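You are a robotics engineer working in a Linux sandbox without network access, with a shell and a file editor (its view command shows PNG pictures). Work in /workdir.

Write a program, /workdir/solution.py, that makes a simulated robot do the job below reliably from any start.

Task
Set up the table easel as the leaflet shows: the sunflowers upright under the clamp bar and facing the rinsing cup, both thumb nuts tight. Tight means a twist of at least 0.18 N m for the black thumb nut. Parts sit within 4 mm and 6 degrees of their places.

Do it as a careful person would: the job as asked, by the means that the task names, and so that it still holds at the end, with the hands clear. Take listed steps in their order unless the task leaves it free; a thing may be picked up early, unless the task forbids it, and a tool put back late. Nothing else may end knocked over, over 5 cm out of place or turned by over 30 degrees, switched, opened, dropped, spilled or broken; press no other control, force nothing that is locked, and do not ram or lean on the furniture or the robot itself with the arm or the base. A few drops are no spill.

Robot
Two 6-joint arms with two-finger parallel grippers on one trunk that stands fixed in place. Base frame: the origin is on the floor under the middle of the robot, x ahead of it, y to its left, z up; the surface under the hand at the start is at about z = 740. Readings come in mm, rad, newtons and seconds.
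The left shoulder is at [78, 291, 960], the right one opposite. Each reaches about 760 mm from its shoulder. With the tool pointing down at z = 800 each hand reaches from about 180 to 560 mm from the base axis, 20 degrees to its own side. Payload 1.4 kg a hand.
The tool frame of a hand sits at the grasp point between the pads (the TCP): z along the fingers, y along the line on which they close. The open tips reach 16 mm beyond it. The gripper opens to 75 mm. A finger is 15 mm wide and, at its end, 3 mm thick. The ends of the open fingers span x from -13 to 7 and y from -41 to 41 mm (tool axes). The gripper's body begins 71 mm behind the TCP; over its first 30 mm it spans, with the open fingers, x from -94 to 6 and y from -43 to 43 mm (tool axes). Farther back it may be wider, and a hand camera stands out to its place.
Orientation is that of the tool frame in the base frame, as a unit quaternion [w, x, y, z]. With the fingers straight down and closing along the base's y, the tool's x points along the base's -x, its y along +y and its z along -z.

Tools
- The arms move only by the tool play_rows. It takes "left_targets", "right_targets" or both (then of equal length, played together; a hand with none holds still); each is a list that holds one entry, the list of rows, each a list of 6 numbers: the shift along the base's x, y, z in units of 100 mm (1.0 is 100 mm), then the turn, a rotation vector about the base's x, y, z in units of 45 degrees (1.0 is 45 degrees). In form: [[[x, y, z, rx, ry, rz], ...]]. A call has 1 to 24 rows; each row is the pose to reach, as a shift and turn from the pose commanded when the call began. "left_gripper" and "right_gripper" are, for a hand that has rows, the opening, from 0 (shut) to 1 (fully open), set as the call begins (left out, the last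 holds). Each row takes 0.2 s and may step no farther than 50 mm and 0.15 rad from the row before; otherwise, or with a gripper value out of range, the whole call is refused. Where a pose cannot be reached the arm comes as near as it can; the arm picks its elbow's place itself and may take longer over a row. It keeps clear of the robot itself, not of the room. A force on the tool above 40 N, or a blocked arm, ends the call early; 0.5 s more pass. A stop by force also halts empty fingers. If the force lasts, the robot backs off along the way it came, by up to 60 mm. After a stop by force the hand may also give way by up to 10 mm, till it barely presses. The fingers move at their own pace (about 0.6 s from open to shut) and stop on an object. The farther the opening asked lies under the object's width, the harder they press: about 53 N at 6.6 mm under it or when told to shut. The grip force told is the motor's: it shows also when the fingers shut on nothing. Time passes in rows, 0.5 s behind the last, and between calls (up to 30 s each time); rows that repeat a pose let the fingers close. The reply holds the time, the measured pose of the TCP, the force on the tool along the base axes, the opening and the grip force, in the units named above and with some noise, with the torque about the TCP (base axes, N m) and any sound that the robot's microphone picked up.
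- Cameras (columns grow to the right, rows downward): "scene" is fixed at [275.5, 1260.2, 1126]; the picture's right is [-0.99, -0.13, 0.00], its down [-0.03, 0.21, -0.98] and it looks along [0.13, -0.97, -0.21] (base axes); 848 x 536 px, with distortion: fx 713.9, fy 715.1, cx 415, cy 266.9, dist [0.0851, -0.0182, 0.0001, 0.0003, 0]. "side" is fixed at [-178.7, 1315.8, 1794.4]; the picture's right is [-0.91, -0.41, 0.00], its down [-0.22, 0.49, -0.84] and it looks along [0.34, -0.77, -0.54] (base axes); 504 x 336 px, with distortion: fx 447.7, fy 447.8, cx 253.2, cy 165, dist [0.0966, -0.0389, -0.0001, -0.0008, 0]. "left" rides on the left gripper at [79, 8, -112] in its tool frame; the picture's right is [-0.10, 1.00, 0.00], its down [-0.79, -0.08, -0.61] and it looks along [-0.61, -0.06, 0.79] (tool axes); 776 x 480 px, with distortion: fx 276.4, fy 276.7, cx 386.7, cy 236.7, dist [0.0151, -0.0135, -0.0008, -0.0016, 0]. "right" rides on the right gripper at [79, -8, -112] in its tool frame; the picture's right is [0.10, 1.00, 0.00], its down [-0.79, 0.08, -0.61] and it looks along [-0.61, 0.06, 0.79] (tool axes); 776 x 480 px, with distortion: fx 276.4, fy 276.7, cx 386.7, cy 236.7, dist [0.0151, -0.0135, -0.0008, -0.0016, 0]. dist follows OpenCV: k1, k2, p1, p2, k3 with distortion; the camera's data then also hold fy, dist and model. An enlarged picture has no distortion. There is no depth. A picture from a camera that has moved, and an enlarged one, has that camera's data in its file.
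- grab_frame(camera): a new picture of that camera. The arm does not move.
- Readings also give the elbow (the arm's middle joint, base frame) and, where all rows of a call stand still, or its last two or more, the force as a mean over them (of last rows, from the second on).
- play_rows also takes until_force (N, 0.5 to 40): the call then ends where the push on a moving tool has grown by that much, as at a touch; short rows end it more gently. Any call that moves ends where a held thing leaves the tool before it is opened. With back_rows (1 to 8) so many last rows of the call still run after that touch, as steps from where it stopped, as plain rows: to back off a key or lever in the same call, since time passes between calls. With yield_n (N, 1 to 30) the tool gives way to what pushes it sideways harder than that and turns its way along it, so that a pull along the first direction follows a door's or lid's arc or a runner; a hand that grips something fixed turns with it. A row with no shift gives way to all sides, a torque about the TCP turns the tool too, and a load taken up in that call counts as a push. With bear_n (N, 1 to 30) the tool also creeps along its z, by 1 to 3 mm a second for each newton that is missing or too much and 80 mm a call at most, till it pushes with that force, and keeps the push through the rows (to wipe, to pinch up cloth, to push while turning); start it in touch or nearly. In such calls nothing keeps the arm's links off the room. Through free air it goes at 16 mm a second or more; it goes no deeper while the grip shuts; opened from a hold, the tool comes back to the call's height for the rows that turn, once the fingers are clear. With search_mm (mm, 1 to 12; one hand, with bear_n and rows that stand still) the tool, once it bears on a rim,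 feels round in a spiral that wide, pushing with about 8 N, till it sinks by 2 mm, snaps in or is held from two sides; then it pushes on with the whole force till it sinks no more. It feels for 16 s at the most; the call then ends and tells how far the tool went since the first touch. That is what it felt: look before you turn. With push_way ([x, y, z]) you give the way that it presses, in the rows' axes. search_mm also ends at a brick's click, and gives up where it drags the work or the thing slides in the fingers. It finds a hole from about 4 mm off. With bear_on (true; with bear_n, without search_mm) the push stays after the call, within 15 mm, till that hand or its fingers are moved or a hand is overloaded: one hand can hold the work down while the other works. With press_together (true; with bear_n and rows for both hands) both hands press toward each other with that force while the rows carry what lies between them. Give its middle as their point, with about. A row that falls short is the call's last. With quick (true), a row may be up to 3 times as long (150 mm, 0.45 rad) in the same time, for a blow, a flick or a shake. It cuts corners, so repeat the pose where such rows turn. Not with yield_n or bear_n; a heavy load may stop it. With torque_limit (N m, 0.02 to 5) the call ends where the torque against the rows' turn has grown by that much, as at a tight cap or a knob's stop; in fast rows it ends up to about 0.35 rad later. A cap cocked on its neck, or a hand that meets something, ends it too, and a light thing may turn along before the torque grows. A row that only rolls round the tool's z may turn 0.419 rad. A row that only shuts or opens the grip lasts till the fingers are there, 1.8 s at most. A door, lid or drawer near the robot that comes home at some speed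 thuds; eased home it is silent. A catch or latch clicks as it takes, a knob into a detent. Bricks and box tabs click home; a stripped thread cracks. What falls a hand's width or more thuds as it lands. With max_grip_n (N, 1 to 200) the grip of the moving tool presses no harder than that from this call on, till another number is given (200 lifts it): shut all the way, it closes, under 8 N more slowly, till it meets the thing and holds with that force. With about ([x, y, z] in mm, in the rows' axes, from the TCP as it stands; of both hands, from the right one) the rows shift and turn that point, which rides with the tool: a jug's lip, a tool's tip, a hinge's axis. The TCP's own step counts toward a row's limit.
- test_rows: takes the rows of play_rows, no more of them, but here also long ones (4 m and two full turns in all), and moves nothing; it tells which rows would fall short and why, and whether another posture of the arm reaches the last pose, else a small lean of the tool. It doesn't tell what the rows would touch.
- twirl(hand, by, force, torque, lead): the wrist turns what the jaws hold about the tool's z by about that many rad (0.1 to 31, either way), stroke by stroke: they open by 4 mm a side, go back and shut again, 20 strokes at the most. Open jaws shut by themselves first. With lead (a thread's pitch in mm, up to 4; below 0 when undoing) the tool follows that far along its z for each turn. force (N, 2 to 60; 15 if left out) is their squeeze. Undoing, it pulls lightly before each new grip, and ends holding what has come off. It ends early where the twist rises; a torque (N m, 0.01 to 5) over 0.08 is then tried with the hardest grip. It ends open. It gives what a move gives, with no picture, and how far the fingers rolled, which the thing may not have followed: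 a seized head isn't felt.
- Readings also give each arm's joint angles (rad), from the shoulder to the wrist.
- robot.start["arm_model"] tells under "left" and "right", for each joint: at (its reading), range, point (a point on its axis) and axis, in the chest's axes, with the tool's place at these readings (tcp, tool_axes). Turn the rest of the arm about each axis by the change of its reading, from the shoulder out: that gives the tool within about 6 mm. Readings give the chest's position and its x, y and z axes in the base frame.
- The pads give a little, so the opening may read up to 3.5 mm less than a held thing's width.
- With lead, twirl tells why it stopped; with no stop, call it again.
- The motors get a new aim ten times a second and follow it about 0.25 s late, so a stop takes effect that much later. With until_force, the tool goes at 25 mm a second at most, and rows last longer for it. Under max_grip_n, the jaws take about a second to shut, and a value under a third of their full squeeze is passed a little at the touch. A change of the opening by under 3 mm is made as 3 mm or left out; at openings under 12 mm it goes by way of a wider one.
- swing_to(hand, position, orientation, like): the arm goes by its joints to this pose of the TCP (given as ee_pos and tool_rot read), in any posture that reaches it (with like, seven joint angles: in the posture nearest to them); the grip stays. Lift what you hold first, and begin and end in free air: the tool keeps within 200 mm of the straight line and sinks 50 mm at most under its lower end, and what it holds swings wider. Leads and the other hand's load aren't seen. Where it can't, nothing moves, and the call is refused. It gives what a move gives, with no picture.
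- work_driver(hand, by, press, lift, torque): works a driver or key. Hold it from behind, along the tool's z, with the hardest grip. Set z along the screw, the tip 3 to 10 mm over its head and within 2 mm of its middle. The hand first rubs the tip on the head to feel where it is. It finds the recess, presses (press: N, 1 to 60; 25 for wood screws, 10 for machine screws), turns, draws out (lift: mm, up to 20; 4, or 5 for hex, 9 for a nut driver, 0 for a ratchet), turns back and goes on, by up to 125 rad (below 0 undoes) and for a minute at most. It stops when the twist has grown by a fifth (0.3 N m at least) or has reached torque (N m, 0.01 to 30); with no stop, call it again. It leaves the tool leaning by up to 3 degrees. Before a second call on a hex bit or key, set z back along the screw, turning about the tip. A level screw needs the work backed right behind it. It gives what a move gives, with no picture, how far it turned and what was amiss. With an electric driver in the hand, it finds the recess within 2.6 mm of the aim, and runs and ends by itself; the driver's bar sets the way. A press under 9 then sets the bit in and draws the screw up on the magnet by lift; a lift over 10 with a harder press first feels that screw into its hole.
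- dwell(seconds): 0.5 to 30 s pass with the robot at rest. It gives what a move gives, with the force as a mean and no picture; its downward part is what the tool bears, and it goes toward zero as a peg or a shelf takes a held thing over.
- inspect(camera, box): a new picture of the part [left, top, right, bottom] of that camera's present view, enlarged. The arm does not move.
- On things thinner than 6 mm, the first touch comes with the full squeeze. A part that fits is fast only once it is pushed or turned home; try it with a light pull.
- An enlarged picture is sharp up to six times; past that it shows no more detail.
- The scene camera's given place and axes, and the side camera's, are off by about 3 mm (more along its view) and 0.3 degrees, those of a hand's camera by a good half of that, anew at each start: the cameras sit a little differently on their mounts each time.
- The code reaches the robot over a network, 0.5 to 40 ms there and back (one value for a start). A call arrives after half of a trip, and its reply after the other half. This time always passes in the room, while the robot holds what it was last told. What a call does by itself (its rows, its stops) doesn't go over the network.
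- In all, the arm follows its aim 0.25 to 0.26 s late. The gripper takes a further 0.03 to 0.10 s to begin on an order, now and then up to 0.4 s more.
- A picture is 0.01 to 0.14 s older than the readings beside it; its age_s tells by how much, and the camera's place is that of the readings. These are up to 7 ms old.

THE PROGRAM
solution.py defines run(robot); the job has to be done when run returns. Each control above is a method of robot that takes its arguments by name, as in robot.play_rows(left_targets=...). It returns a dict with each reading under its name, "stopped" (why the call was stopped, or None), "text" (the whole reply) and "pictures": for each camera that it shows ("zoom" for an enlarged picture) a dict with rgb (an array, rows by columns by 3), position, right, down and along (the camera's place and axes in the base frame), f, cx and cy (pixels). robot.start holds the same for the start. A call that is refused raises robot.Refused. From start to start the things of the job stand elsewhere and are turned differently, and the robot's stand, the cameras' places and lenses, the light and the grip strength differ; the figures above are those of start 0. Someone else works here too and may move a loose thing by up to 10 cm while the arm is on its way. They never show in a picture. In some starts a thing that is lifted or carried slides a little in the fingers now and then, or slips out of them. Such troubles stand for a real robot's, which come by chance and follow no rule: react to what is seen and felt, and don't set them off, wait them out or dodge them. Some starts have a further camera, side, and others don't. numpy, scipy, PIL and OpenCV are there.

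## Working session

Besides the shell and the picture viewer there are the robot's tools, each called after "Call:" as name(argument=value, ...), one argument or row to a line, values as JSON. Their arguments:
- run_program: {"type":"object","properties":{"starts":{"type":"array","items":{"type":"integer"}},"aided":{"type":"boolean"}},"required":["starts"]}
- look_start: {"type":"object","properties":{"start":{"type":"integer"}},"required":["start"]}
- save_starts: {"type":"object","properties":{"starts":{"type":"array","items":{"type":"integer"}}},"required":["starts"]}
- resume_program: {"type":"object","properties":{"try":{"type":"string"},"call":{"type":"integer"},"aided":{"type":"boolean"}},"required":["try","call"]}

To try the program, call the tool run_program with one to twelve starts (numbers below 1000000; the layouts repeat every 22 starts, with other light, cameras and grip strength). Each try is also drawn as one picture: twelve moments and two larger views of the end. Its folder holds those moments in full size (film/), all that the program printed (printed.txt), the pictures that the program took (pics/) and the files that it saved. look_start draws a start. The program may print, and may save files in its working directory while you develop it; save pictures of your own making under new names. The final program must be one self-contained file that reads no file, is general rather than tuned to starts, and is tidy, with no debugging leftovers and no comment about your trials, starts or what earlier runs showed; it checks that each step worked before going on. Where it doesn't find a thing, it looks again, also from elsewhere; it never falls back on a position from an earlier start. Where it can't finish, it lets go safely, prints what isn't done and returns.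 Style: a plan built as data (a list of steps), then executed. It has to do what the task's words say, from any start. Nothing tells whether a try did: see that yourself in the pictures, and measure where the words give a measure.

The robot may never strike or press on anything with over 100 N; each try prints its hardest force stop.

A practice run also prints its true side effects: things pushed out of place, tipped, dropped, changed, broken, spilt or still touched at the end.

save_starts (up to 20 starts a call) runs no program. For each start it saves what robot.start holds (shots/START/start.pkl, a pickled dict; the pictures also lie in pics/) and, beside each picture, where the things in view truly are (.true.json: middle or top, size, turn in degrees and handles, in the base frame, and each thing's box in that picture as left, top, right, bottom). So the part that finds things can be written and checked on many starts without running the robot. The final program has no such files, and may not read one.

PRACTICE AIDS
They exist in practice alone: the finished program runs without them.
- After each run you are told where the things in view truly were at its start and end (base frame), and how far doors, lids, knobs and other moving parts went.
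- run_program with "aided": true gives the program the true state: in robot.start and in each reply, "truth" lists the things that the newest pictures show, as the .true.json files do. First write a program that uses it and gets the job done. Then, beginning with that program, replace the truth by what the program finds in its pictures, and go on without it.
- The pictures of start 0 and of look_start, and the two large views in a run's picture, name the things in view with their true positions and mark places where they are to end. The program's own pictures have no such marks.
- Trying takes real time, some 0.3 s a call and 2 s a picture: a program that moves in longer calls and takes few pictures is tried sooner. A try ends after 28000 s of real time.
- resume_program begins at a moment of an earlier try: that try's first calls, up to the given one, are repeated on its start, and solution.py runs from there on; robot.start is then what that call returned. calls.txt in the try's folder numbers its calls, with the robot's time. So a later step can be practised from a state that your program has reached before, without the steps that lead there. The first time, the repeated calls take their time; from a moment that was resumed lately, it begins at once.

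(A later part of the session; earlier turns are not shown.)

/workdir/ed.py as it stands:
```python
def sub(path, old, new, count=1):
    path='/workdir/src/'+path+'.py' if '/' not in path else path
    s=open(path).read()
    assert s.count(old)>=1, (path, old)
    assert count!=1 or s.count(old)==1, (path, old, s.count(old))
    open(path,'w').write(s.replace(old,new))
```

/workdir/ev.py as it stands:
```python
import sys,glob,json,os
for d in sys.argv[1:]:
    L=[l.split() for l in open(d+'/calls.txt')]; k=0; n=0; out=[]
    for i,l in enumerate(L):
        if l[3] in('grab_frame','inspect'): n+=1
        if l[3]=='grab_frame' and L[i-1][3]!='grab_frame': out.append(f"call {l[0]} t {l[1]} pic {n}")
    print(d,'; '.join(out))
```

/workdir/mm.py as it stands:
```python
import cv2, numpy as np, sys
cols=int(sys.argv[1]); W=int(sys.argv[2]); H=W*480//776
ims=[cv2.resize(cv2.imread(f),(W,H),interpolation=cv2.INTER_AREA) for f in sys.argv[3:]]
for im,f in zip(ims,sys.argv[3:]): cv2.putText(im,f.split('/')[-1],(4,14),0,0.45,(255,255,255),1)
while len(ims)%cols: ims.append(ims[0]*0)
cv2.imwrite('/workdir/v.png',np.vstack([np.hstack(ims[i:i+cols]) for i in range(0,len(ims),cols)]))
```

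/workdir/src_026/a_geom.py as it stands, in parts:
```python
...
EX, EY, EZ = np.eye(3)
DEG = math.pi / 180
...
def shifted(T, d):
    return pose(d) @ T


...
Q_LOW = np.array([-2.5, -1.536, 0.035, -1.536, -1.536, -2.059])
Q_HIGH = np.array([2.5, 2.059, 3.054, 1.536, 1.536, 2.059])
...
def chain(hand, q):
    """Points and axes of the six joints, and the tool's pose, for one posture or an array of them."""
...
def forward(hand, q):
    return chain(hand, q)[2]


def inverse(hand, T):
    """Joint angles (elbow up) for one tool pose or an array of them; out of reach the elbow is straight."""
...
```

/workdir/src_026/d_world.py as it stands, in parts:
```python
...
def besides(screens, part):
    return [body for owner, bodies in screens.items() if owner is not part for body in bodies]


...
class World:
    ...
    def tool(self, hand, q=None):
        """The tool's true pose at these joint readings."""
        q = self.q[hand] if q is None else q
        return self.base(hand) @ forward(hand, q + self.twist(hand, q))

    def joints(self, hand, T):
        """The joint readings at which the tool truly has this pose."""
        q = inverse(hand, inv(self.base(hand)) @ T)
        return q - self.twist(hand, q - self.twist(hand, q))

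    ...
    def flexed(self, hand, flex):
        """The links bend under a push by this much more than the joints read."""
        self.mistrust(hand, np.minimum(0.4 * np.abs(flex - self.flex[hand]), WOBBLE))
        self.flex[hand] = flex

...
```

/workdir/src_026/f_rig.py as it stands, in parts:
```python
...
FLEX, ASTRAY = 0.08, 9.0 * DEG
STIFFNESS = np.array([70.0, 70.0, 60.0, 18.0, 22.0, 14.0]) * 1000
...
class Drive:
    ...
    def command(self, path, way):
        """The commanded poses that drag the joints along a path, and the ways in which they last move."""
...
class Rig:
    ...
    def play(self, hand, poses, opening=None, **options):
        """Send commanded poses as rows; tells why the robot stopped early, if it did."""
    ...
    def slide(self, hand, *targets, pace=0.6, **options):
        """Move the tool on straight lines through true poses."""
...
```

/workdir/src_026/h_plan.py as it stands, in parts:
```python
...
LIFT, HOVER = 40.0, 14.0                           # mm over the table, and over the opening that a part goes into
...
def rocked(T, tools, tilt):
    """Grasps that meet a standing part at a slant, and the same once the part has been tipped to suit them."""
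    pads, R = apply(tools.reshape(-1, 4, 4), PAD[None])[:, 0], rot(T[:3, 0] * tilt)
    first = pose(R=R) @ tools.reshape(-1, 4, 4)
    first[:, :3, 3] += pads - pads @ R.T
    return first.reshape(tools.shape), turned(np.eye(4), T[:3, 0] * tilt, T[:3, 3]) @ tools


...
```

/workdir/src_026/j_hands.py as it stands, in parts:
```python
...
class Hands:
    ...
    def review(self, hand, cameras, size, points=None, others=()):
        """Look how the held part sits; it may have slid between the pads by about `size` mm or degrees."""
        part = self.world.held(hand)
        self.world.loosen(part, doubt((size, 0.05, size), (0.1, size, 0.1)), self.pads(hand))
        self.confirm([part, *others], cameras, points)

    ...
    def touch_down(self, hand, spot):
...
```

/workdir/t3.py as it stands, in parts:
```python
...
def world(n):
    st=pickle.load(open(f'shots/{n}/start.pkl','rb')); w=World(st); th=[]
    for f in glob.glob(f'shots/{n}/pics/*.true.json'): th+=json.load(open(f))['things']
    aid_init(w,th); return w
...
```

```bash
cd /workdir; cat src/i_tfind.py src/c_view.py
```

```text
# ---------------------------------------------------------------- finding the parts

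MAP_CELL, MAP_CORNER, MAP_SIZE = 3.0, np.array([150.0, -690.0]), (460, 290)
ROUGH = np.diag(doubt((6.0, 6.0, 5.0), (2.5, 2.5, 3.0)) ** 2)
CANVAS_RISE = 6.0
Guess = namedtuple("Guess", "score backing pose outline picture")


def map_points(level):
    y, x = np.indices(MAP_SIZE) * MAP_CELL
    return np.dstack([x + MAP_CORNER[0], y + MAP_CORNER[1], np.full(MAP_SIZE, TABLE + level)])


class Outline:
    """The footprint of a part that rests on the table in one way."""

    def __init__(self, kind, turn):
        shape, rest = SHAPES[kind], pose(R=rot(turn))
        bodies = [apply(rest, solid.corners) for solid in shape.solids[:2 if kind == "post" else None]]
        lo, hi = np.vstack(bodies).min(0), np.vstack(bodies).max(0)
        shift, top = -np.r_[(lo + hi)[:2] / 2, lo[2]], hi[2] - lo[2]
        self.rest, self.bodies = shifted(rest, shift), [corners + shift for corners in bodies]
        self.paint = dict(nut="black", cup="grey").get(kind, "wood")
        self.levels = (1, PLATE_TOP) if kind == "foot" else (0.3 * top, top - 1)
        upright = kind in ("nut", "cup") and abs(rest[2, 2]) > 0.9
        self.headings = np.arange(0, 1 if upright else 360 if kind == "foot" else 180, 5) * DEG
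        self.flips = (0.0,) if upright or kind in ("foot", "head", "block") else (0.0, math.pi)
        self.half = int(np.linalg.norm(np.vstack(self.bodies)[:, :2], axis=1).max() / MAP_CELL) + 6

    def template(self, heading):
        inside = np.zeros((2 * self.half + 1,) * 2, np.uint8)
        for corners in self.bodies:
            cells = (corners @ rot(EZ * heading).T)[:, :2] / MAP_CELL + self.half
            cv2.fillConvexPoly(inside, cv2.convexHull(np.rint(cells * 16).astype(np.int32)), 1, shift=4)
        ring = (cv2.distanceTransform(1 - inside, cv2.DIST_L2, 3) < 4.2) & (inside == 0)
        return (inside / inside.sum() - ring / ring.sum()).astype(np.float32)

    def scores(self, picture, mask):
        """A map for each heading: up to 1 for the paint within the outline, and 1 for its lack around it."""
        column = np.min([picture.mapped(mask, level) for level in self.levels], axis=0)
        for heading in self.headings:
            yield cv2.filter2D(column, -1, self.template(heading), borderType=cv2.BORDER_CONSTANT)


class Face:
    """The same for a standing part that is known by one flat face, given by its lower and upper middles."""

    headings, flips = np.arange(0, 360, 5) * DEG, (0.0,)

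    def __init__(self, paint, half, low, high, front=-1, rise=0.0):
        self.paint, self.front, self.rest = paint, front, pose(rise * EZ)
        low, high = np.array(low) + rise * EZ, np.array(high) + rise * EZ
        step, across = 9.0 * unit(high - low), np.linspace(9.0 - half, half - 9.0, 5)
        inside, outside = [(x, 1 / 15) for x in across], [(x, -1 / 16) for x in across]
        sides = [(x, -1 / 16) for x in (-half - 9.0, half + 9.0)]
        self.rows = [(low - step, outside), (high + step, outside)]
        self.rows += [(middle, inside + sides) for middle in (low + step, (low + high) / 2, high - step)]

    def scores(self, picture, mask):
        rim, sight = 100, picture.world.camera(picture.camera)[:3, 3] - map_points(0.0)
        levels = [np.pad(picture.mapped(mask, middle[2]), rim) for middle, _ in self.rows]
        for heading in self.headings:
            total, R = np.zeros(MAP_SIZE, np.float32), rot(EZ * heading)
            for level, (middle, points) in zip(levels, self.rows):
                for x, weight in points:
                    i, j = np.rint((R @ (middle + x * EX))[:2] / MAP_CELL).astype(int) + rim
                    total += weight * level[j:j + MAP_SIZE[0], i:i + MAP_SIZE[1]]
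            yield total * (sight @ R[:, 1] * self.front > -60.0)


OUTLINES = dict({kind: [Outline(kind, turn) for turn in turns] for kind, turns in RESTS.items()},
                leaflet=[Face("paper", 210.0, (0, 0, 2.0), (0, 152, 264.0))],
                canvas=[Face("sky", 90.0, (0, -7.5, 22), (0, -7.5, 130), -1, CANVAS_RISE),
                        Face("paper", 90.0, (0, 7.5, 12), (0, 7.5, 130), 1, CANVAS_RISE)])


def blobs(mask, least, convex=True):
    """The outlines of a mask's patches of at least so many pixels, the largest first."""
    contours = cv2.findContours(mask.astype(np.uint8), cv2.RETR_EXTERNAL, cv2.CHAIN_APPROX_SIMPLE)[0]
    contours = [c for c in sorted(contours, key=cv2.contourArea, reverse=True) if cv2.contourArea(c) >= least]
    return [cv2.convexHull(c) for c in contours] if convex else contours


def filled(outlines, size):
    mask = np.zeros(size, np.uint8)
    for outline in outlines:
        cv2.fillPoly(mask, [outline], 1)
    return mask


class Picture:
    """A view's colours, sorted into kinds of paint and laid out as maps of the table."""

    def __init__(self, world, view, camera):
        self.world, self.view, self.camera = world, view, camera
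        rgb = view.smooth + 6.0
        tones = np.dstack([np.log(rgb[..., 0] / rgb[..., 1]), np.log(rgb[..., 2] / rgb[..., 1]), np.log(rgb.mean(-1))])
        samples = self.mapped(tones, 0.0)[60:-60, 50:150].reshape(-1, 3)
        samples = samples[samples[:, 0] < -0.1]
        table = np.median(samples, axis=0) if len(samples) > 200 else np.array([-0.23, -0.13, 4.7])
        red, blue, light = np.moveaxis(tones - table, -1, 0)
        coloured, wood = (np.hypot(red, blue) - 0.1) / 0.05, (red - blue - 0.4) / 0.12
        grey, sky = np.minimum(coloured, -wood), (blue - red > 0.06) & (light > -0.3)
        paper, sky = (cv2.morphologyEx(mask.astype(np.uint8), cv2.MORPH_CLOSE, np.ones((5, 5), np.uint8))
                      for mask in ((grey > 0) & (light > -0.15) & ~sky, sky))
        paints = dict(wood=wood, grey=grey, black=np.minimum(-wood, (-0.42 - light) / 0.12),
                      table=np.minimum(-coloured, (light + 0.35) / 0.1),
                      sky=2.0 * filled(blobs(sky, 60), red.shape) - 1,
                      paper=2.0 * filled(blobs(paper, 400, convex=False), red.shape) - 1)
        self.paints = {name: np.clip(mask, -1, 1).astype(np.float32) for name, mask in paints.items()}

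    def mapped(self, image, level):
        """An image as it falls on the level plane at this height over the table; 0 where it shows nothing."""
        P = apply(inv(self.world.camera(self.camera)), map_points(level).reshape(-1, 3))
        uv = np.where(self.view.shows(P)[:, None], self.view.project(P), -9.0)
        uv = uv.astype(np.float32).reshape(MAP_SIZE + (2,))
        return cv2.remap(image, uv[..., 0], uv[..., 1], cv2.INTER_LINEAR)

    def table(self):
        """Map cells at the rim of the largest patch of bare table."""
        bare = cv2.erode((self.mapped(self.paints["table"], 0.0) > 0).astype(np.uint8), np.ones((5, 5), np.uint8))
        return blobs(bare, 1500)[:1]

    def uncovered(self):
        """Where the picture shows neither the robot nor a part that is known already."""
        free, back = np.ones(self.view.rgb.shape[:2], np.uint8), inv(self.world.camera(self.camera))
        for owner, bodies in self.world.screens(self.camera).items():
            for solid, T, grow in bodies if getattr(owner, "kind", None) != "block" else ():
                P = apply(back @ T, solid.corners * (grow if solid is BALL else 1.0))
                if (P[:, 2] > 5).sum() > 2:
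                    cv2.fillConvexPoly(free, cv2.convexHull(self.view.project(P[P[:, 2] > 5]).astype(np.int32)), 0)
        return cv2.erode(free, np.ones((3, 3), np.uint8))

    def ratings(self, outline):
        """For each map cell: the outline's best score there, and at which heading."""
        best, headings = np.zeros(MAP_SIZE, np.float32), np.zeros(MAP_SIZE)
        mask = self.paints[outline.paint] * self.uncovered()
        for heading, scores in zip(outline.headings, outline.scores(self, mask)):
            headings[scores > best] = heading
            np.maximum(best, scores, out=best)
        return best, headings


def guesses(outline, pictures, table):
    """The best spots for an outline in each picture, with the backing that the other pictures give them."""
    ratings, found = [picture.ratings(outline) for picture in pictures], []
    for picture, (scores, headings) in zip(pictures, ratings):
        left = scores * table
        for _ in range(3):
            j, i = np.unravel_index(left.argmax(), MAP_SIZE)
            near = [other[max(j - 5, 0):j + 6, max(i - 5, 0):i + 6].max()
                    for other, _ in ratings if other is not scores]
            if left[j, i] > 0.6:
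                T = flat_pose(*(MAP_CORNER + MAP_CELL * np.array([i, j])), headings[j, i])
                backing = sum(max(score - 0.8, 0.0) for score in near)
                found.append(Guess(float(left[j, i]), backing, T, outline, picture))
            left[max(j - 10, 0):j + 11, max(i - 10, 0):i + 11] = 0.0
    return found


class Finder:
    """Looks over the table for parts whose place is not known."""

    def __init__(self, rig):
        self.rig, self.world, self.patches = rig, rig.world, []

    def scan(self, cameras, thorough=False):
        """Take pictures and look in them for every part whose place is not known; if thorough, also for fallen ones."""
        world, views = self.world, [(self.rig.picture(camera), camera) for camera in cameras]
        fits = [world.see(view, camera) for view, camera in views]
        for part in world.present():
            some = [fit[part.name] for fit in fits if part.name in fit]
            unseen = some and max(fit.found for fit in some) < 0.4 and max(fit.expected for fit in some) > 12
            if unseen and part.parent is None:
                part.sure = False
        pictures = [Picture(world, view, camera) for view, camera in views]
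        self.patches += [patch for picture in pictures for patch in picture.table()]
        table = filled([cv2.convexHull(np.vstack(self.patches))] if self.patches else [], MAP_SIZE)
        for part in world.parts.values():
            hidden_block = part.kind == "block" and not world.parts["canvas"].sure
            if part.sure or world.carrier(part) or hidden_block or part.parent and not thorough:
                continue
            if self.find(part, pictures, OUTLINES[part.kind][:None if thorough or part.dropped else 1], table):
                found = [part] + self.under(part)
                for view, camera in views:
                    world.see(view, camera, found)

    def rim(self):
        """Points on the table: where things stand, and well within the bare patch on which three pictures agree."""
        votes = sum((filled([patch], MAP_SIZE) for patch in self.patches), np.zeros(MAP_SIZE))
        inner = blobs(cv2.erode((votes > 2).astype(np.uint8), np.ones((15, 15), np.uint8)), 1500)[:1]
        return np.vstack([apply(self.world.place(part), part.shape.corners)[:, :2] for part in self.world.present()]
                         + [MAP_CORNER + MAP_CELL * cells[:, 0] for cells in inner])

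    def under(self, part):
        """The canvas stands on its block."""
        block = self.world.parts["block"]
        if part.kind != "canvas":
            return []
        spot = flat_pose(*part.local[:2, 3], yaw_of(part.local))
        self.world.put(block, None, spot, doubt((8, 4, 0.05), (0.02, 0.02, 2)))
        return [block]

    def trials(self, part, guess, view):
        """Fits of a guess's possible poses to a view, the best first, each as (share found, pose)."""
        world, camera = self.world, guess.picture.camera
        bodies, results = besides(world.screens(camera), part), []
        for flip in guess.outline.flips:
            T = guess.pose @ flat_pose(0, 0, flip, 0) @ guess.outline.rest
            fit = align(view, world.camera(camera), part.shape, T, self.leeway(part), bodies + self.stand(part, T))
            results.append((fit.found * fit.expected / (fit.expected + 1.0) if fit else 0.0, T))
        return sorted(results, key=lambda result: -result[0])

    @staticmethod
    def leeway(part):
        return ROUGH * dict(leaflet=6, canvas=2).get(part.kind, 1)

    @staticmethod
    def stand(part, T):
        return [(SHAPES["block"].solids[0], shifted(T, -CANVAS_RISE * EZ), 0.0)] if part.kind == "canvas" else []

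    def find(self, part, pictures, outlines, table):
        """Try the likeliest spots for a part, each in an enlarged picture."""
        world, spots = self.world, [guess for outline in outlines for guess in guesses(outline, pictures, table)]
        spots = sorted(spots, key=lambda guess: -guess.score - 0.5 * guess.backing)[:3 + 2 * len(outlines)]
        ranks = [self.trials(part, g, g.picture.view)[0][0] + 0.4 * g.score + 0.1 * g.backing for g in spots]
        for k in np.argsort(ranks)[::-1][:3]:
            guess, camera = spots[k], spots[k].picture.camera
            corners = apply(inv(world.camera(camera)) @ guess.pose @ guess.outline.rest,
                            part.shape.middle + (part.shape.corners - part.shape.middle) * (1 + 25 / part.shape.radius))
            box = world.lens[camera].box(corners)
            if ranks[k] < 0.9 or box is None:
                continue
            view = self.rig.picture(camera, box)
            alike = [g for g in spots
                     if g.picture is guess.picture and np.linalg.norm((g.pose - guess.pose)[:3, 3]) < 20]
            found, T = max((trial for g in alike for trial in self.trials(part, g, view)), key=lambda trial: trial[0])
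            least = 0.5 if part.kind == "leaflet" else 0.64
            if found > least and found + 0.4 * guess.score + 0.1 * guess.backing > 1.2:
                self.adopt(part, T, view, camera)
                return True
        return False

    def adopt(self, part, T, view, camera):
        world, askew = self.world, 2.5 * part.dropped
        unevenness = doubt((0.02, 0.02, 0.3), (2.0, 0.1, 0.02)) if part.kind == "canvas" else doubt(0.05, 0.02)
        world.put(part, None, T, unevenness)
        world.loosen(part, doubt((25, 25, askew), (askew, askew, 6)), pose(apply(T, part.shape.middle)))
        screens = {**world.screens(camera), "stand": self.stand(part, T)}
        J, fit = world.fit(view, camera, part, screens, self.leeway(part))
        if fit:
            world.take_in(part, J, fit)
# ---------------------------------------------------------------- pictures

Fit = namedtuple("Fit", "error information pull found expected support")


class View:
    """One picture with its lens; points are given in the camera's axes."""

    def __init__(self, picture):
        axes = np.column_stack([picture["right"], picture["down"], picture["along"]])
        u, _, vt = np.linalg.svd(axes)
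        self.given = pose(picture["position"], u @ vt)
        self.f = np.array([picture["f"], picture.get("fy", picture["f"])], float)
        self.centre = np.array([picture["cx"], picture["cy"]], float)
        self.dist = np.asarray(picture.get("dist", np.zeros(5)), float)
        self.rgb = np.ascontiguousarray(picture["rgb"], np.uint8)
        self.size = np.array(self.rgb.shape[1::-1])
        self.smooth = cv2.GaussianBlur(self.rgb.astype(np.float32), (0, 0), 0.8)

    def project(self, P):
        z = np.maximum(P[..., 2], 1.0)
        x, y = np.clip(P[..., 0] / z, -2.2, 2.2), np.clip(P[..., 1] / z, -2.2, 2.2)
        k1, k2, p1, p2, k3 = self.dist
        r2 = np.minimum(x * x + y * y, 3.6)
        k = 1 + r2 * (k1 + r2 * (k2 + r2 * k3))
        u = x * k + 2 * p1 * x * y + p2 * (r2 + 2 * x * x)
        v = y * k + 2 * p2 * x * y + p1 * (r2 + 2 * y * y)
        return np.stack([u, v], -1) * self.f + self.centre

    def shows(self, P, border=4):
        uv = self.project(P)
        return (P[..., 2] > 15) & (uv > border).all(-1) & (uv < self.size - 1 - border).all(-1)

    def box(self, P):
        """The part of the picture that takes in the points, or None if they lie outside it."""
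        if not self.shows(P, -20).any():
            return None
        uv = np.clip(self.project(P[P[:, 2] > 15]), 0, self.size)
        lo, hi = uv.min(0), uv.max(0)
        size = self.size * np.clip(((hi - lo) / self.size).max(), 1 / 6, 1.0)
        corner = np.clip((lo + hi - size) / 2, 0, self.size - size)
        return [int(v) for v in np.r_[corner, corner + size]]

    def enlarged(self, box):
        """The lens of an enlarged picture of this box, without its pixels."""
        view, zoom = copy.copy(self), self.size[0] / (box[2] - box[0])
        view.f, view.centre = self.f * zoom, (self.centre - box[:2]) * zoom
        return view

    def colours(self, uv):
        uv = uv.astype(np.float32)
        return cv2.remap(self.smooth, uv[..., 0], uv[..., 1], cv2.INTER_LINEAR, borderMode=cv2.BORDER_REPLICATE)


def redness(rgb):
    return np.log((rgb[..., 0] + 6.0) / (rgb[..., 1] + 6.0))


def hidden(eye, P, bodies):
    """Which points lie behind any of the bodies, each given as (solid, pose, margin)."""
    out = np.zeros(len(P), bool)
    if not len(P):
        return out
    sight = unit(P - eye)
    for solid, T, grow in bodies:
        c = apply(T, solid.middle) - eye
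        near = (c @ c - (sight @ c) ** 2 < (solid.radius + abs(grow)) ** 2) & ~out
        if near.any():
            back = inv(T)
            out[near] = solid.hides(apply(back, eye), apply(back, P[near]), grow)
    return out


class Edges:
    """The edge points of a part that a picture should show."""

    def __init__(self, view, camera, shape, T, bodies):
        eye = camera[:3, 3]
        rows, f1, f2 = shape.edges(apply(inv(T), eye))
        W = apply(T, rows[:, :3])
        W[np.abs(W[:, 2] - TABLE) < 0.45, 2] += 0.3
        P = apply(inv(camera), W)
        turn = camera[:3, :3].T @ T[:3, :3]
        uv = view.project(P)
        along = view.project(P + 0.5 * rows[:, 3:6] @ turn.T) - uv
        length = np.linalg.norm(along, axis=1) + 1e-9
        scale = view.f[0] / np.maximum(P[:, 2], 1.0)
        grazing = (rows[:, 12] == OUTER) & (np.minimum(f1, f2) > 0) & (np.minimum(f1, f2) < 0.08)
        keep = view.shows(P) & (length > 0.12 * scale) & ~grazing
        keep[keep] = ~hidden(eye, W[keep], bodies + [(solid, T, -0.6) for solid in shape.solids])
        cells = np.column_stack([rows[:, 13], uv // 4])[keep]
        index = np.flatnonzero(keep)[np.sort(np.unique(cells, axis=0, return_index=True)[1])]
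        rows, f1, f2, P = rows[index], f1[index], f2[index], P[index]
        self.view, self.wooden, self.edge = view, rows[:, 2] < shape.wood_below, rows[:, 13].astype(int)
        self.uv, self.along, self.scale = uv[index], along[index] / length[index, None], scale[index]
        self.normal = np.column_stack([self.along[:, 1], -self.along[:, 0]])
        outward = view.project(P + 0.3 * (rows[:, 6:9] + rows[:, 9:12]) @ turn.T) - self.uv
        self.normal *= np.where((outward * self.normal).sum(1) < 0, -1.0, 1.0)[:, None]
        self.outline = (rows[:, 12] == OUTER) & (np.minimum(f1, f2) < 0)
        self.inner = rows[:, 12] == RIM
        n = self.normal * view.f / P[:, 2:]
        g = np.column_stack([n, -(n * P[:, :2]).sum(1) / P[:, 2]]) @ camera[:3, :3].T
        self.gradient = np.hstack([g, np.cross(W[index] - apply(T, shape.middle), g)])
        self.noise = np.hypot(0.35, 0.17 * self.scale)
        count = np.bincount(self.edge)[self.edge] if len(index) else np.zeros(0)
        self.share = 1.0 / (1.0 + count / 4.0)

    def __len__(self):
        return len(self.uv)

    def nearest(self, reach):
        """For each point and each whole offset across its edge: the offset and worth of the nearest real edge."""
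        steps = np.arange(-reach - 4, reach + 5)
        uv = self.uv[:, None] + steps[:, None] * self.normal[:, None]
        rgb = sum(self.view.colours(uv + k * self.along[:, None]) for k in (-2, 0, 2)) / 3
        change = rgb[:, 4:-2] - rgb[:, 2:-4]
        tone = change.mean(-1)
        size = np.sqrt(tone ** 2 + 6.0 * ((change - tone[..., None]) ** 2).mean(-1))
        a, b, c = size[:, :-2], size[:, 1:-1], size[:, 2:]
        strength = b / (rgb[:, 4:-4].mean(-1) + 25.0)
        worth = (b >= a) & (b > c) & (strength > 0.028) & (b > 0.35 * maximum_filter1d(b, 9, axis=1))
        worth = worth * strength / (strength + 0.05)
        if self.wooden.any():
            red = redness(rgb)
            inside, outside = red[:, 1:-7], red[:, 7:-1]
            wooden = np.where(self.outline[:, None], inside, np.minimum(inside, outside))
            wooden = np.where(self.inner[:, None], np.maximum(inside, outside), wooden)
            worth[self.wooden] *= np.clip((wooden[self.wooden] + 0.02) / 0.12, 0.0, 1.0)
        worth[worth < 0.15] = 0.0
        place = steps[4:-4] + np.clip(0.5 * (a - c) / np.minimum(a - 2 * b + c, -1e-9), -0.5, 0.5)
        index = np.arange(2 * reach + 1)
        below = np.maximum.accumulate(np.where(worth > 0, index, -1000), axis=1)
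        above = np.minimum.accumulate(np.where(worth > 0, index, 1000)[:, ::-1], axis=1)[:, ::-1]
        pick = np.clip(np.where(index - below <= above - index, below, above), 0, 2 * reach)
        return np.take_along_axis(place, pick, 1), np.take_along_axis(worth, pick, 1)


def align(view, camera, shape, T, spread, bodies):
    """Fit a part's edges to a picture, from a pose T whose error (about its middle) has covariance `spread`.

    Returns the pose's error, the information that the picture holds on it, the share and the number of the
    expected edges that were found, and what the found ones and all of them would tell of the pose.
    """
    middle = apply(T, shape.middle)
    stiff = np.linalg.inv(spread + np.diag([1e-4] * 3 + [1e-8] * 3))
    x, around, rng = np.zeros(6), spread, np.random.default_rng(0)
    for stage in range(5):
        edges = Edges(view, camera, shape, shifted(turned(T, x[3:], middle), x[:3]), bodies)
        if len(edges) < 10:
            return None
        G, each = edges.gradient, np.arange(len(edges))
        doubt = np.percentile(np.sqrt(np.maximum(((G @ around) * G).sum(1), 0)), 85)
        reach = int(np.clip(3 * doubt + 3 * edges.noise.max(), 4, 90))
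        place, worth = edges.nearest(reach)
        moves = np.zeros((1, 6))
        if doubt > 1.0:
            draws = rng.standard_normal((int(np.clip(14 * doubt, 16, 160)), 6))
            moves = np.vstack([moves, 1.2 * draws @ np.linalg.cholesky(around + 1e-10 * np.eye(6)).T])
        pairs = (G[:, :, None] * G[:, None, :]).reshape(-1, 36)
        for width in (0.5, 0.35, 0.2, 0.1, 0.05, 0.0, 0.0, 0.0) if doubt > 1.0 else (0.0,) * 4:
            at = moves @ G.T
            column = np.clip(np.rint(at).astype(int) + reach, 0, 2 * reach)
            found, soft = place[each, column], np.maximum(edges.noise, 0.4 * width * doubt)
            agree = worth[each, column] / (1 + ((found - at) / (2.5 * soft)) ** 2) ** 2
            weight = agree * edges.share / soft ** 2
            H, b = (weight @ pairs).reshape(-1, 6, 6), (weight * found) @ G
            moves = np.linalg.solve(H + stiff, (b - stiff @ x)[..., None])[..., 0]
        total = x + moves
        best = np.argmax(agree @ np.sqrt(edges.share) * 1.5 - 0.5 * ((total @ stiff) * total).sum(1))
        pull = b[best] + H[best] @ x
        x, moved = total[best], np.abs(moves[best] @ G.T).max()
        around = spread * (0.15 if moved > 12 and stage < 2 else 0.0) + np.linalg.inv(H[best] + stiff)
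        if moved < 0.7:
            break
    hit = (worth[each, column[best]] > 0) & (np.abs(found[best] - at[best]) < 3.0 * edges.noise)
    weights = np.sqrt(edges.share)
    support = (np.array([hit, np.ones(len(hit))]) * edges.share / edges.noise ** 2 @ pairs).reshape(2, 6, 6)
    return Fit(x, H[best], pull, float(hit @ weights / weights.sum()), float(weights.sum()), support)
```

```bash
cd /workdir; for d in 028_start37 028_start43 024_start25 024_start30 020_start3 020_start5 023_start9; do echo "=== $d"; grep -B7 -A3 "slipped out" runs/$d/log.txt | grep -v "^     see" | cut -c1-260; done
```

```text
=== 028_start37
   inhand [ 0.32  0.06 -0.48] [-0.13  0.18 -0.06] foot [ 427.35 -209.56] 58.0 h -35.3 d [-330.09  -84.62] r [ 0.38  0.57 21
[170 199s 297r] put_down right ([350. 145. 740.] 120)
[170 199s 297r] park left
  [172] play_rows stopped: stopped in row 7 (right hand): the held thing left the tool; the commanded pose is now the measured one
   STOPPED stopped in row 7 (right hand): the held thing left the tool; the commanded pose is now the measured one | aim [-42.  28.  85.  74.  11. -60.] is [-42.  29.  85.  73.  10. -60.] raw [-0.735, 0.513, 0.0, 1.484, 1.269, 1.388, 1.047] poses 7 | time: 206
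     grip 64 -> 63.6 0.1N t 207.5
[173 208s 305r] lose ledge
slide the ledge down the uprights: the ledge slipped out of the fingers
[173 208s 305r] recover 0
--
   inhand [-1.28  0.06 -0.52] [-0.14 -0.23 -0.14] foot [ 427.15 -209.26] 57.9 h -211.0 d [296.4  109.71] r [ 0.69  0.87 16.
[346 367s 539r] bring right
  [347] play_rows stopped: stopped in row 5 (right hand): the held thing left the tool; the commanded pose is now the measured one
   STOPPED stopped in row 5 (right hand): the held thing left the tool; the commanded pose is now the measured one | aim [52. 39. 46. 56. 18. 26.] is [45. 51. 53. 41. 19. 29.] raw [0.794, 0.888, 0.0, 0.92, 0.719, 1.236, -0.508] poses 10 | time: 369.8 left_ee_p
   TRAIL 347 right [  6.2 -11.6  -6.6  14.9  -1.2  -2.6] lead [0. 0. 0. 0. 0. 0.] q [45. 51. 53. 41. 19. 29.]
     grip 38 -> 37.9 0.0N t 370.8
[348 371s 542r] lose head
put the head bar on the studs: the head slipped out of the fingers
[348 371s 542r] recover 0
=== 028_start43
     settle 1.16 
     grip 0 -> 51.3 55.2N t 353.4
   shut 51.3 55.2
  [316] play_rows stopped: stopped in row 5 (right hand): the held thing left the tool; the commanded pose is now the measured one
   STOPPED stopped in row 5 (right hand): the held thing left the tool; the commanded pose is now the measured one | aim [-22.  43.  87.  54.  -1. -61.] is [-23.  44.  88.  54.  -1. -61.] raw [-0.398, 0.764, 0.0, 1.527, 0.935, 1.595, 1.066] poses 5 | time: 355
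     grip 66 -> 66.0 0.0N t 356.5
[317 356s 507r] lose clamp
slide the clamp bar onto the canvas: the clamp slipped out of the fingers
[317 356s 507r] recover 0
=== 024_start25
     settle 0.91 
     grip 0 -> 17.1 52.8N t 177.6
   shut 17.1 52.8
  [140] play_rows stopped: stopped in row 5 (left hand): the held thing left the tool; the commanded pose is now the measured one
   STOPPED stopped in row 5 (left hand): the held thing left the tool; the commanded pose is now the measured one | aim [ 12.  52.  72.  67.   3. -14.] is [ 12.  53.  73.  66.   3. -14.] raw [-0.213, 0.923, 0.0, 1.269, 1.152, 1.621, -0.244] poses 5 | time: 179
     grip 32 -> 31.9 0.1N t 180.3
[141 180s 625r] lose post2
put the second upright into the foot: the post slipped out of the fingers
[141 180s 625r] recover 0
=== 024_start30
   inhand [ 0.18  0.01 -0.51] [ 0.02  0.01 -0.18] foot [358.84  89.68] 102.1 h -33.8 d [-271.02   12.53] r [  0.92   1.74 
[179 234s 790r] bring right
  [181] play_rows stopped: stopped in row 5 (right hand): the held thing left the tool; the commanded pose is now the measured one
   STOPPED stopped in row 5 (right hand): the held thing left the tool; the commanded pose is now the measured one | aim [ 16.  32.  64.  43.  31. 113.] is [ 6. 25. 89. 34. 35. 98.] raw [0.099, 0.429, 0.0, 1.553, 0.595, 0.956, -1.71] poses 11 | time: 239.3 lef
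     grip 64 -> 63.7 0.0N t 240.5
[182 240s 806r] lose ledge
slide the ledge down the uprights: the ledge slipped out of the fingers
[182 240s 806r] recover 1
=== 020_start3
   inhand [6.39 0.15 2.21] [ 0.24  2.81 -0.12] foot [ 460.98 -219.29] -148.2 h -5.8 d [-0.61  0.29] r [-0.24 -0.6  -0.88] 
     bear 1 2N h -4.8 d [-2.    0.41] r [ 0.35  0.69 -6.73] F [1.4 0.3 0.8] M [-0.04  0.03  0.31]
  [718] play_rows stopped: stopped in row 3 (right hand): the held thing left the tool; the commanded pose is now the measured one
     bear 5 2N h 3.1 d [-5.77  1.96] r [  0.23   2.5  -26.38] F [-1.5 -1.9 -0.5] M [ 0.   -0.01  0.13]
     grip 42 -> 42.0 0.1N t 780.9
[719 781s 3054r] lose nut1
tighten the first thumb nut: the nut slipped out of the fingers
[719 781s 3054r] recover 1
[720 782s 3057r] trace nut1
[720 782s 3057r] lose nut1
=== 020_start5
     settle 1.53 
     grip 0 -> 23.1 52.1N t 346.9
   shut 23.1 52.1
  [341] play_rows stopped: stopped in row 5 (right hand): the held thing left the tool; the commanded pose is now the measured one
     grip 38 -> 38.0 0.1N t 349.3
[342 349s 1269r] lose head
put the head bar on the studs: the head slipped out of the fingers
[342 349s 1269r] recover 0
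=== 023_start9
     settle 0.74 
     grip 0 -> 17.0 56.5N t 93.3
   shut 17.0 56.5
  [95] play_rows stopped: stopped in row 5 (left hand): the held thing left the tool; the commanded pose is now the measured one
     grip 32 -> 31.9 0.0N t 96.2
[96 96s 338r] lose post2
put the second upright into the foot: the post slipped out of the fingers
[96 96s 338r] recover 0
--
   inhand [ 2.26 -0.14 -2.16] [ 0.43  0.66 -0.04] foot [562.94 -73.91] -5.9 h 47.9 d [-210.4    95.77] r [-72.99  64.1  -
[118 120s 398r] put_down right ([ 414. -247.  747.] 11)
  [119] play_rows stopped: stopped in row 4 (right hand): the held thing left the tool; the commanded pose is now the measured one
     grip 32 -> 31.9 0.0N t 124.1
[120 124s 407r] lose post2
put the second upright into the foot: the post slipped out of the fingers
[120 124s 407r] recover 2
```

```bash
cd /workdir; export PYTHONPATH=/workdir; python3 - <<'E'
from ed import sub
# 1. the intended strain is no sign of a move that fell short
sub('f_rig', '''        self.way = np.zeros(6)
        self.lead =''', '''        self.way, self.strain = np.zeros(6), np.zeros(6)
        self.lead =''')
sub('f_rig', '''    def command(self, path, way):
        """The commanded poses that drag the joints along a path, and the ways in which they last move."""
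''', '''    def command(self, path, strain):
        """The commanded poses that drag the joints along a path, and strain them so much besides."""
        path = np.vstack([path[0], path[1:] + strain])
''')
sub('f_rig', '''        commands, last = [], path[0].copy()
        way = way.copy()
        for q in path[1:]:
            moving = np.abs(q - last) > 0.02 * DEG
            way[moving], last[moving] = np.sign(q - last)[moving], q[moving]
            commands.append(q + self.lead[:, 0] + way * self.lead[:, 1])
        return forward(self.hand, np.clip(commands, Q_LOW + 0.002, Q_HIGH - 0.002)), way
''', '''        commands, last, self.strain = [], path[0].copy(), strain
        for q in path[1:]:
            moving = np.abs(q - last) > 0.02 * DEG
            self.way[moving], last[moving] = np.sign(q - last)[moving], q[moving]
            commands.append(q + self.lead[:, 0] + self.way * self.lead[:, 1])
        return forward(self.hand, np.clip(commands, Q_LOW + 0.002, Q_HIGH - 0.002))

    def astray(self, q):
        return np.abs(inverse(self.hand, self.aim) - self.strain - q).max() > ASTRAY
''')
sub('f_rig', '''        self.aim, self.way = forward(self.hand, q), np.zeros(6)
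''', '''        self.aim, self.way, self.strain = forward(self.hand, q), np.zeros(6), np.zeros(6)
''')
sub('f_rig', '''np.abs(inverse(hand, drive.aim) - self.world.q[hand]).max() > ASTRAY:''', '''drive.astray(self.world.q[hand]):''')
sub('f_rig', '''        poses, drive.way = drive.command(path, drive.way)
        stopped = self.play(hand, poses, **options)
''', '''        stopped = self.play(hand, drive.command(path, np.zeros(6)), **options)
''')
sub('f_rig', '''        drive, q = self.drives[hand], self.world.q[hand]
        points, axes, _ = chain(hand, q)
        strain = np.cross(axes, point - points) @ force / STIFFNESS
        path = np.vstack([q, self.world.joints(hand, np.array(poses)) + strain])
        commands, drive.way = drive.command(path, drive.way)
        stopped = self.play(hand, commands, **options)
        self.world.flexed(hand, FLEX * (self.world.q[hand] - path[-1]))
''', '''        points, axes, _ = chain(hand, self.world.q[hand])
        strain = np.cross(axes, point - points) @ force / STIFFNESS
        path = np.vstack([self.world.q[hand], self.world.joints(hand, np.array(poses))])
        stopped = self.play(hand, self.drives[hand].command(path, strain), **options)
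        self.world.flexed(hand, FLEX * (self.world.q[hand] - path[-1] - strain))
''')
# 2. a tipped canvas takes its block up with it: lift it farther
sub('h_plan', '''def backoff(T, distance):''', '''def headroom(tilt):
    """How much higher a tipped canvas has to be lifted, since its block tips up with it."""
    return 65.0 * abs(tilt)


def backoff(T, distance):''')
sub('h_plan', '''        tools, gripped = rocked(T, T @ grasps.poses, tilt)
''', '''        (tools, gripped), rise = rocked(T, T @ grasps.poses, tilt), rise + headroom(tilt)
''')
sub('j_hands', '''        T = self.world.tool(hold.hand)
        self.slide(hold.hand, shifted(T, 18 * up), shifted(T, 18 * up + (LIFT - 18) * EZ), pace=0.3)
''', '''        T = shifted(self.world.tool(hold.hand), 18 * up)
        self.slide(hold.hand, T, shifted(T, (LIFT + headroom(hold.tilt) - 18) * EZ), pace=0.3)
''')
# 3. a foot that was slid needs no pressing down
sub('j_hands', '''            self.review(hand, [hand, "scene"], 3.0)
        self.touch_down(hand, way[-1])
''', '''            self.review(hand, [hand, "scene"], 3.0)
            self.touch_down(hand, way[-1])
''')
E
grep -n "\.command(" -r src exp mock.py mk.py; cat mk.py t38.py t40.py; sed -n 1,200p mock.py
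```

```text
src/f_rig.py:111:        stopped = self.play(hand, drive.command(path, np.zeros(6)), **options)
src/f_rig.py:139:        stopped = self.play(hand, self.drives[hand].command(path, strain), **options)
import sys, os, io, contextlib
from mock import *
from solution import *
def job_at(n, k, d='/tmp/mk%d'):
    m=Mock(n%22); job,_=S.restore(m, (d%n)+f'/step{k:02d}.pkl'); S.RIG[0],S.HANDS[0],S.JOB[0]=job.rig,job.hands,job
    os.chdir('/tmp'); return job
quiet=lambda: contextlib.redirect_stdout(io.StringIO())
from t21 import *
out=sys.stdout
for n in map(int,sys.argv[1:]):
  for name,k,o in (('post1',2,1),('post2',3,1),('cup',10,1),('head',8,1),('ledge',5,1)):
    job=job_at(n,k); w=job.world; p=w.parts[name]
    m=apply(p.local,p.shape.middle); ax=p.local[:3,2 if p.kind=='post' else 0]
    p.local=flat_pose(m[0],m[1],math.atan2(ax[1],ax[0]))@OUTLINES[p.kind][o].rest
    if p.kind=='post': p.local=flat_pose(m[0],m[1],math.atan2(ax[1],ax[0]))@OUTLINES[p.kind][o].rest
    step=next(s for s in PLAN if s.part==name and s.action in (Job.fit,Job.screw))
    sys.stdout=open(f'/tmp/t38_{n}_{name}.log','w',buffering=1); t=time.time()
    S.ATTEMPTS=2; ok=job.carry_out(step); sys.stdout=out
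    L=open(f'/tmp/t38_{n}_{name}.log').read().split('\n')
    print(n,name,ok,round(time.time()-t),[l[l.index(']')+2:][:60] for l in L if '] grasp' in l or '] haul' in l][:4],[l[-50:] for l in L if l.startswith(step.text) or 'BUG' in l][:1],flush=True)
from t21 import *
job=job_at(30,5,'/workdir/runs/024_start%d'); w=job.world; p=w.parts['ledge']; pl=job.planner
job.foot.local=flat_pose(359,90,102*DEG)
R=rot(EZ*57*DEG)@rot(-EX*24*DEG); T=pose(R=R); T=shifted(T,np.array([544,-181,762.])-apply(T,p.shape.middle)); p.local=T; p.dropped=True
print(apply(T,p.shape.corners)[:,2].min(), levelled(p,T).round(3))
diag(job,'ledge'); t=time.time()
m=pl.transfer(p,w.place(job.foot),pl.scene(p)); print(time.time()-t, m and (type(m).__name__, m.score, S._desc(m)))
cv2.imwrite('/workdir/v.png',draw(w,mark=p,extra=[(p,m.end)] if isinstance(m,Haul) else []))
import pickle, json, glob, time, os, sys
import solution as S, numpy as np
from scipy.spatial.transform import Rotation
WIDTH=[0]
if hasattr(S,'Hands'):
    _shut=S.Hands.shut
    def shut(self,part,hold,*a): WIDTH[0]=hold.width-0.8; return _shut(self,part,hold,*a)
    S.Hands.shut=shut; S.World.see=lambda *a,**k:{}; S.FRICTION*=0.01; S.KEEP[0]=False
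    def scan(self,*a):
        if not self.world.parts['foot'].known: S.aid_init(self.world,self.rig.robot.start['truth'],1.0); leaflet(self.world); jitter(self.world); P=self.rim(); lo,hi=P.min(0)-(25,60),P.max(0)+(25,60); self.patches=[np.rint((np.array([[lo],[(lo[0],hi[1])],[hi],[(hi[0],lo[1])]])-S.MAP_CORNER)/S.MAP_CELL).astype(np.int32)]*3
        for p in self.world.present(): p.sure=True
    S.Finder.scan=scan; S.Eyes.watch=lambda *a,**k:[]; _sink=S.Hands.sink; S.STIFFNESS*=1000
if hasattr(S,'Wrench'):
    _draw=S.Wrench.draw
    def draw(self,hand,*a):
        m=self.rig.robot._r; m.r[hand+'_ft_torque']=[0,0,0.6 if len(a[-1])>10 else 0.1]; r=_draw(self,hand,*a); m.r[hand+'_ft_torque']=[0,0,0]; return r
    S.Wrench.draw=draw
def leaflet(w):
    p=w.parts['leaflet']
    if p.known: return
    plan=S.FloorPlan({q:w.place(q) for q in w.present()},np.array([[0,-800,0],[1100,-800,0],[1100,800,0],[0,800,0.]]))
    rng=np.random.default_rng(int(abs(w.parts['cup'].local[0,3])))
    for k in range(300):
        T=S.flat_pose(rng.uniform(650,780+k/3),rng.uniform(-220,55),rng.uniform(-101,-81)*S.DEG)
        if plan.room(p.shape,T[None],99)[0]>15: break
    w.put(p,None,T,S.doubt(1,1))
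JIT=[None]
def jitter(w):
    if JIT[0] is None: return
    rng=np.random.default_rng(JIT[0]); shift=np.r_[rng.normal(0,5,2),0]
    for p in w.present(): p.local=S.shifted(p.local,shift)
    for name in rng.choice(list(S.SEATS)+['foot'],2,replace=False):
        if name=='canvas': continue
        p=w.parts[name]; P=np.vstack([S.apply(q.local,q.shape.corners) for q in w.present()])
        plan=S.FloorPlan({q:w.place(q) for q in w.present() if q is not p},P)
        for k in range(100):
            a=rng.uniform(0,7); m=S.apply(p.local,p.shape.middle); T=S.shifted(S.turned(p.local,S.EZ*rng.normal(0,0.15),m),rng.uniform(30,100)*np.array([np.cos(a),np.sin(a),0]))
            if plan.room(p.shape,T[None],15)[0]>10 and np.hypot(*(S.apply(T,p.shape.middle)[:2]))<820: print('MOVED',name,(T-p.local)[:2,3].round()); p.local=T; break
class Mock:
    Refused=type('Refused',(Exception,),{})
    def __init__(s,n):
        s.start=pickle.load(open(f'/workdir/shots/{n}/start.pkl','rb'))
        th={}
        for f in glob.glob(f'/workdir/shots/{n}/pics/*.true.json'):
            for t in json.load(open(f))['things']: th[(t['name'],tuple(t['centre']))]=t
        s.start['truth']=list(th.values()); s.n=0; s.rows=0; s.r=dict(s.start,**{'left_mean force':[0,0,0],'right_mean force':[0,0,0]},left_ft_torque=[0,0,0],right_ft_torque=[0,0,0],time=0,stopped=None,pictures={},text='')
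        s.T={h:S.forward(h,S.joints_of(h,s.start[h+'_joint angles'])) for h in S.SIDE}
    def play_rows(s,**k):
        s.n+=1
        for h in S.SIDE:
            if h+'_targets' in k:
                rows=np.array(k[h+'_targets'][0]); s.rows+=len(rows); assert len(rows)<=24
                r=rows[-1]; T=s.T[h]; s.T[h]=T=S.pose(T[:3,3]+100*r[:3],S.rot(r[3:]*np.pi/4)@T[:3,:3]); q=S.inverse(h,T); sg=S.SIDE[h]
                s.r[h+'_joint angles']=[-sg*q[0],q[1],0,q[2],q[3],sg*q[4]+np.pi/2,sg*q[5]]; s.r[h+'_ee_pos']=list(T[:3,3])
                if h+'_gripper' in k: s.r[h+'_width']=75*k[h+'_gripper'] or WIDTH[0]; s.r[h+'_grasp_force']=50
        return dict(s.r)
    def adopt(s,rig):
        for h in S.SIDE:
            s.T[h]=rig.drives[h].aim; s.play_rows(**{h+'_targets':[[[0]*6]],h+'_gripper':rig.world.opening[h]/75})
    def dwell(s,**k): return dict(s.r)
    def pic(s,c): p=dict(s.start['pictures'][c]); p['rgb']=p['rgb']*0; return p
    def grab_frame(s,camera): s.n+=1; return dict(pictures={camera:s.pic(camera)})
    def inspect(s,camera,box): s.n+=1; return dict(pictures={'zoom':s.pic(camera)})
if __name__=='__main__':
    os.chdir('/tmp')
    for n in map(int,sys.argv[1:]):
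        JIT[0]=n if n>=22 else None; m=Mock(n%22); t=time.time(); S.run(m); print(n,m.n,m.rows,round(time.time()-t),flush=True); os.system(f'mkdir -p mk{n}; mv log.txt step*.pkl mk{n}/')
```

```bash
cd /workdir; python3 ev.py runs/026_start46; R=runs/026_start46/pics; ls $R | grep png | tail -22 | tr '\n' ' '; python3 mm.py 4 480 $(ls $R/*.png | sort -t/ -k4 -n | tail -50 | head -16)
```

```text
runs/026_start46 call 1 t 1.2 pic 1; call 18 t 16.7 pic 16; call 143 t 179.6 pic 62; call 319 t 351.7 pic 128; call 826 t 994.4 pic 252; call 837 t 1003.3 pic 261; call 842 t 1013.1 pic 266
902_scene.png 903_side.png 904_left.png 905_right.png 906_scene.png 907_side.png 908_left.png 909_right.png 910_scene.png 911_side.png 912_left.png 913_right.png 914_scene.png 915_side.png 916_left.png 917_right.png 918_scene.png 919_side.png 920_left.png 921_right.png 922_scene.png 923_side.png 
```

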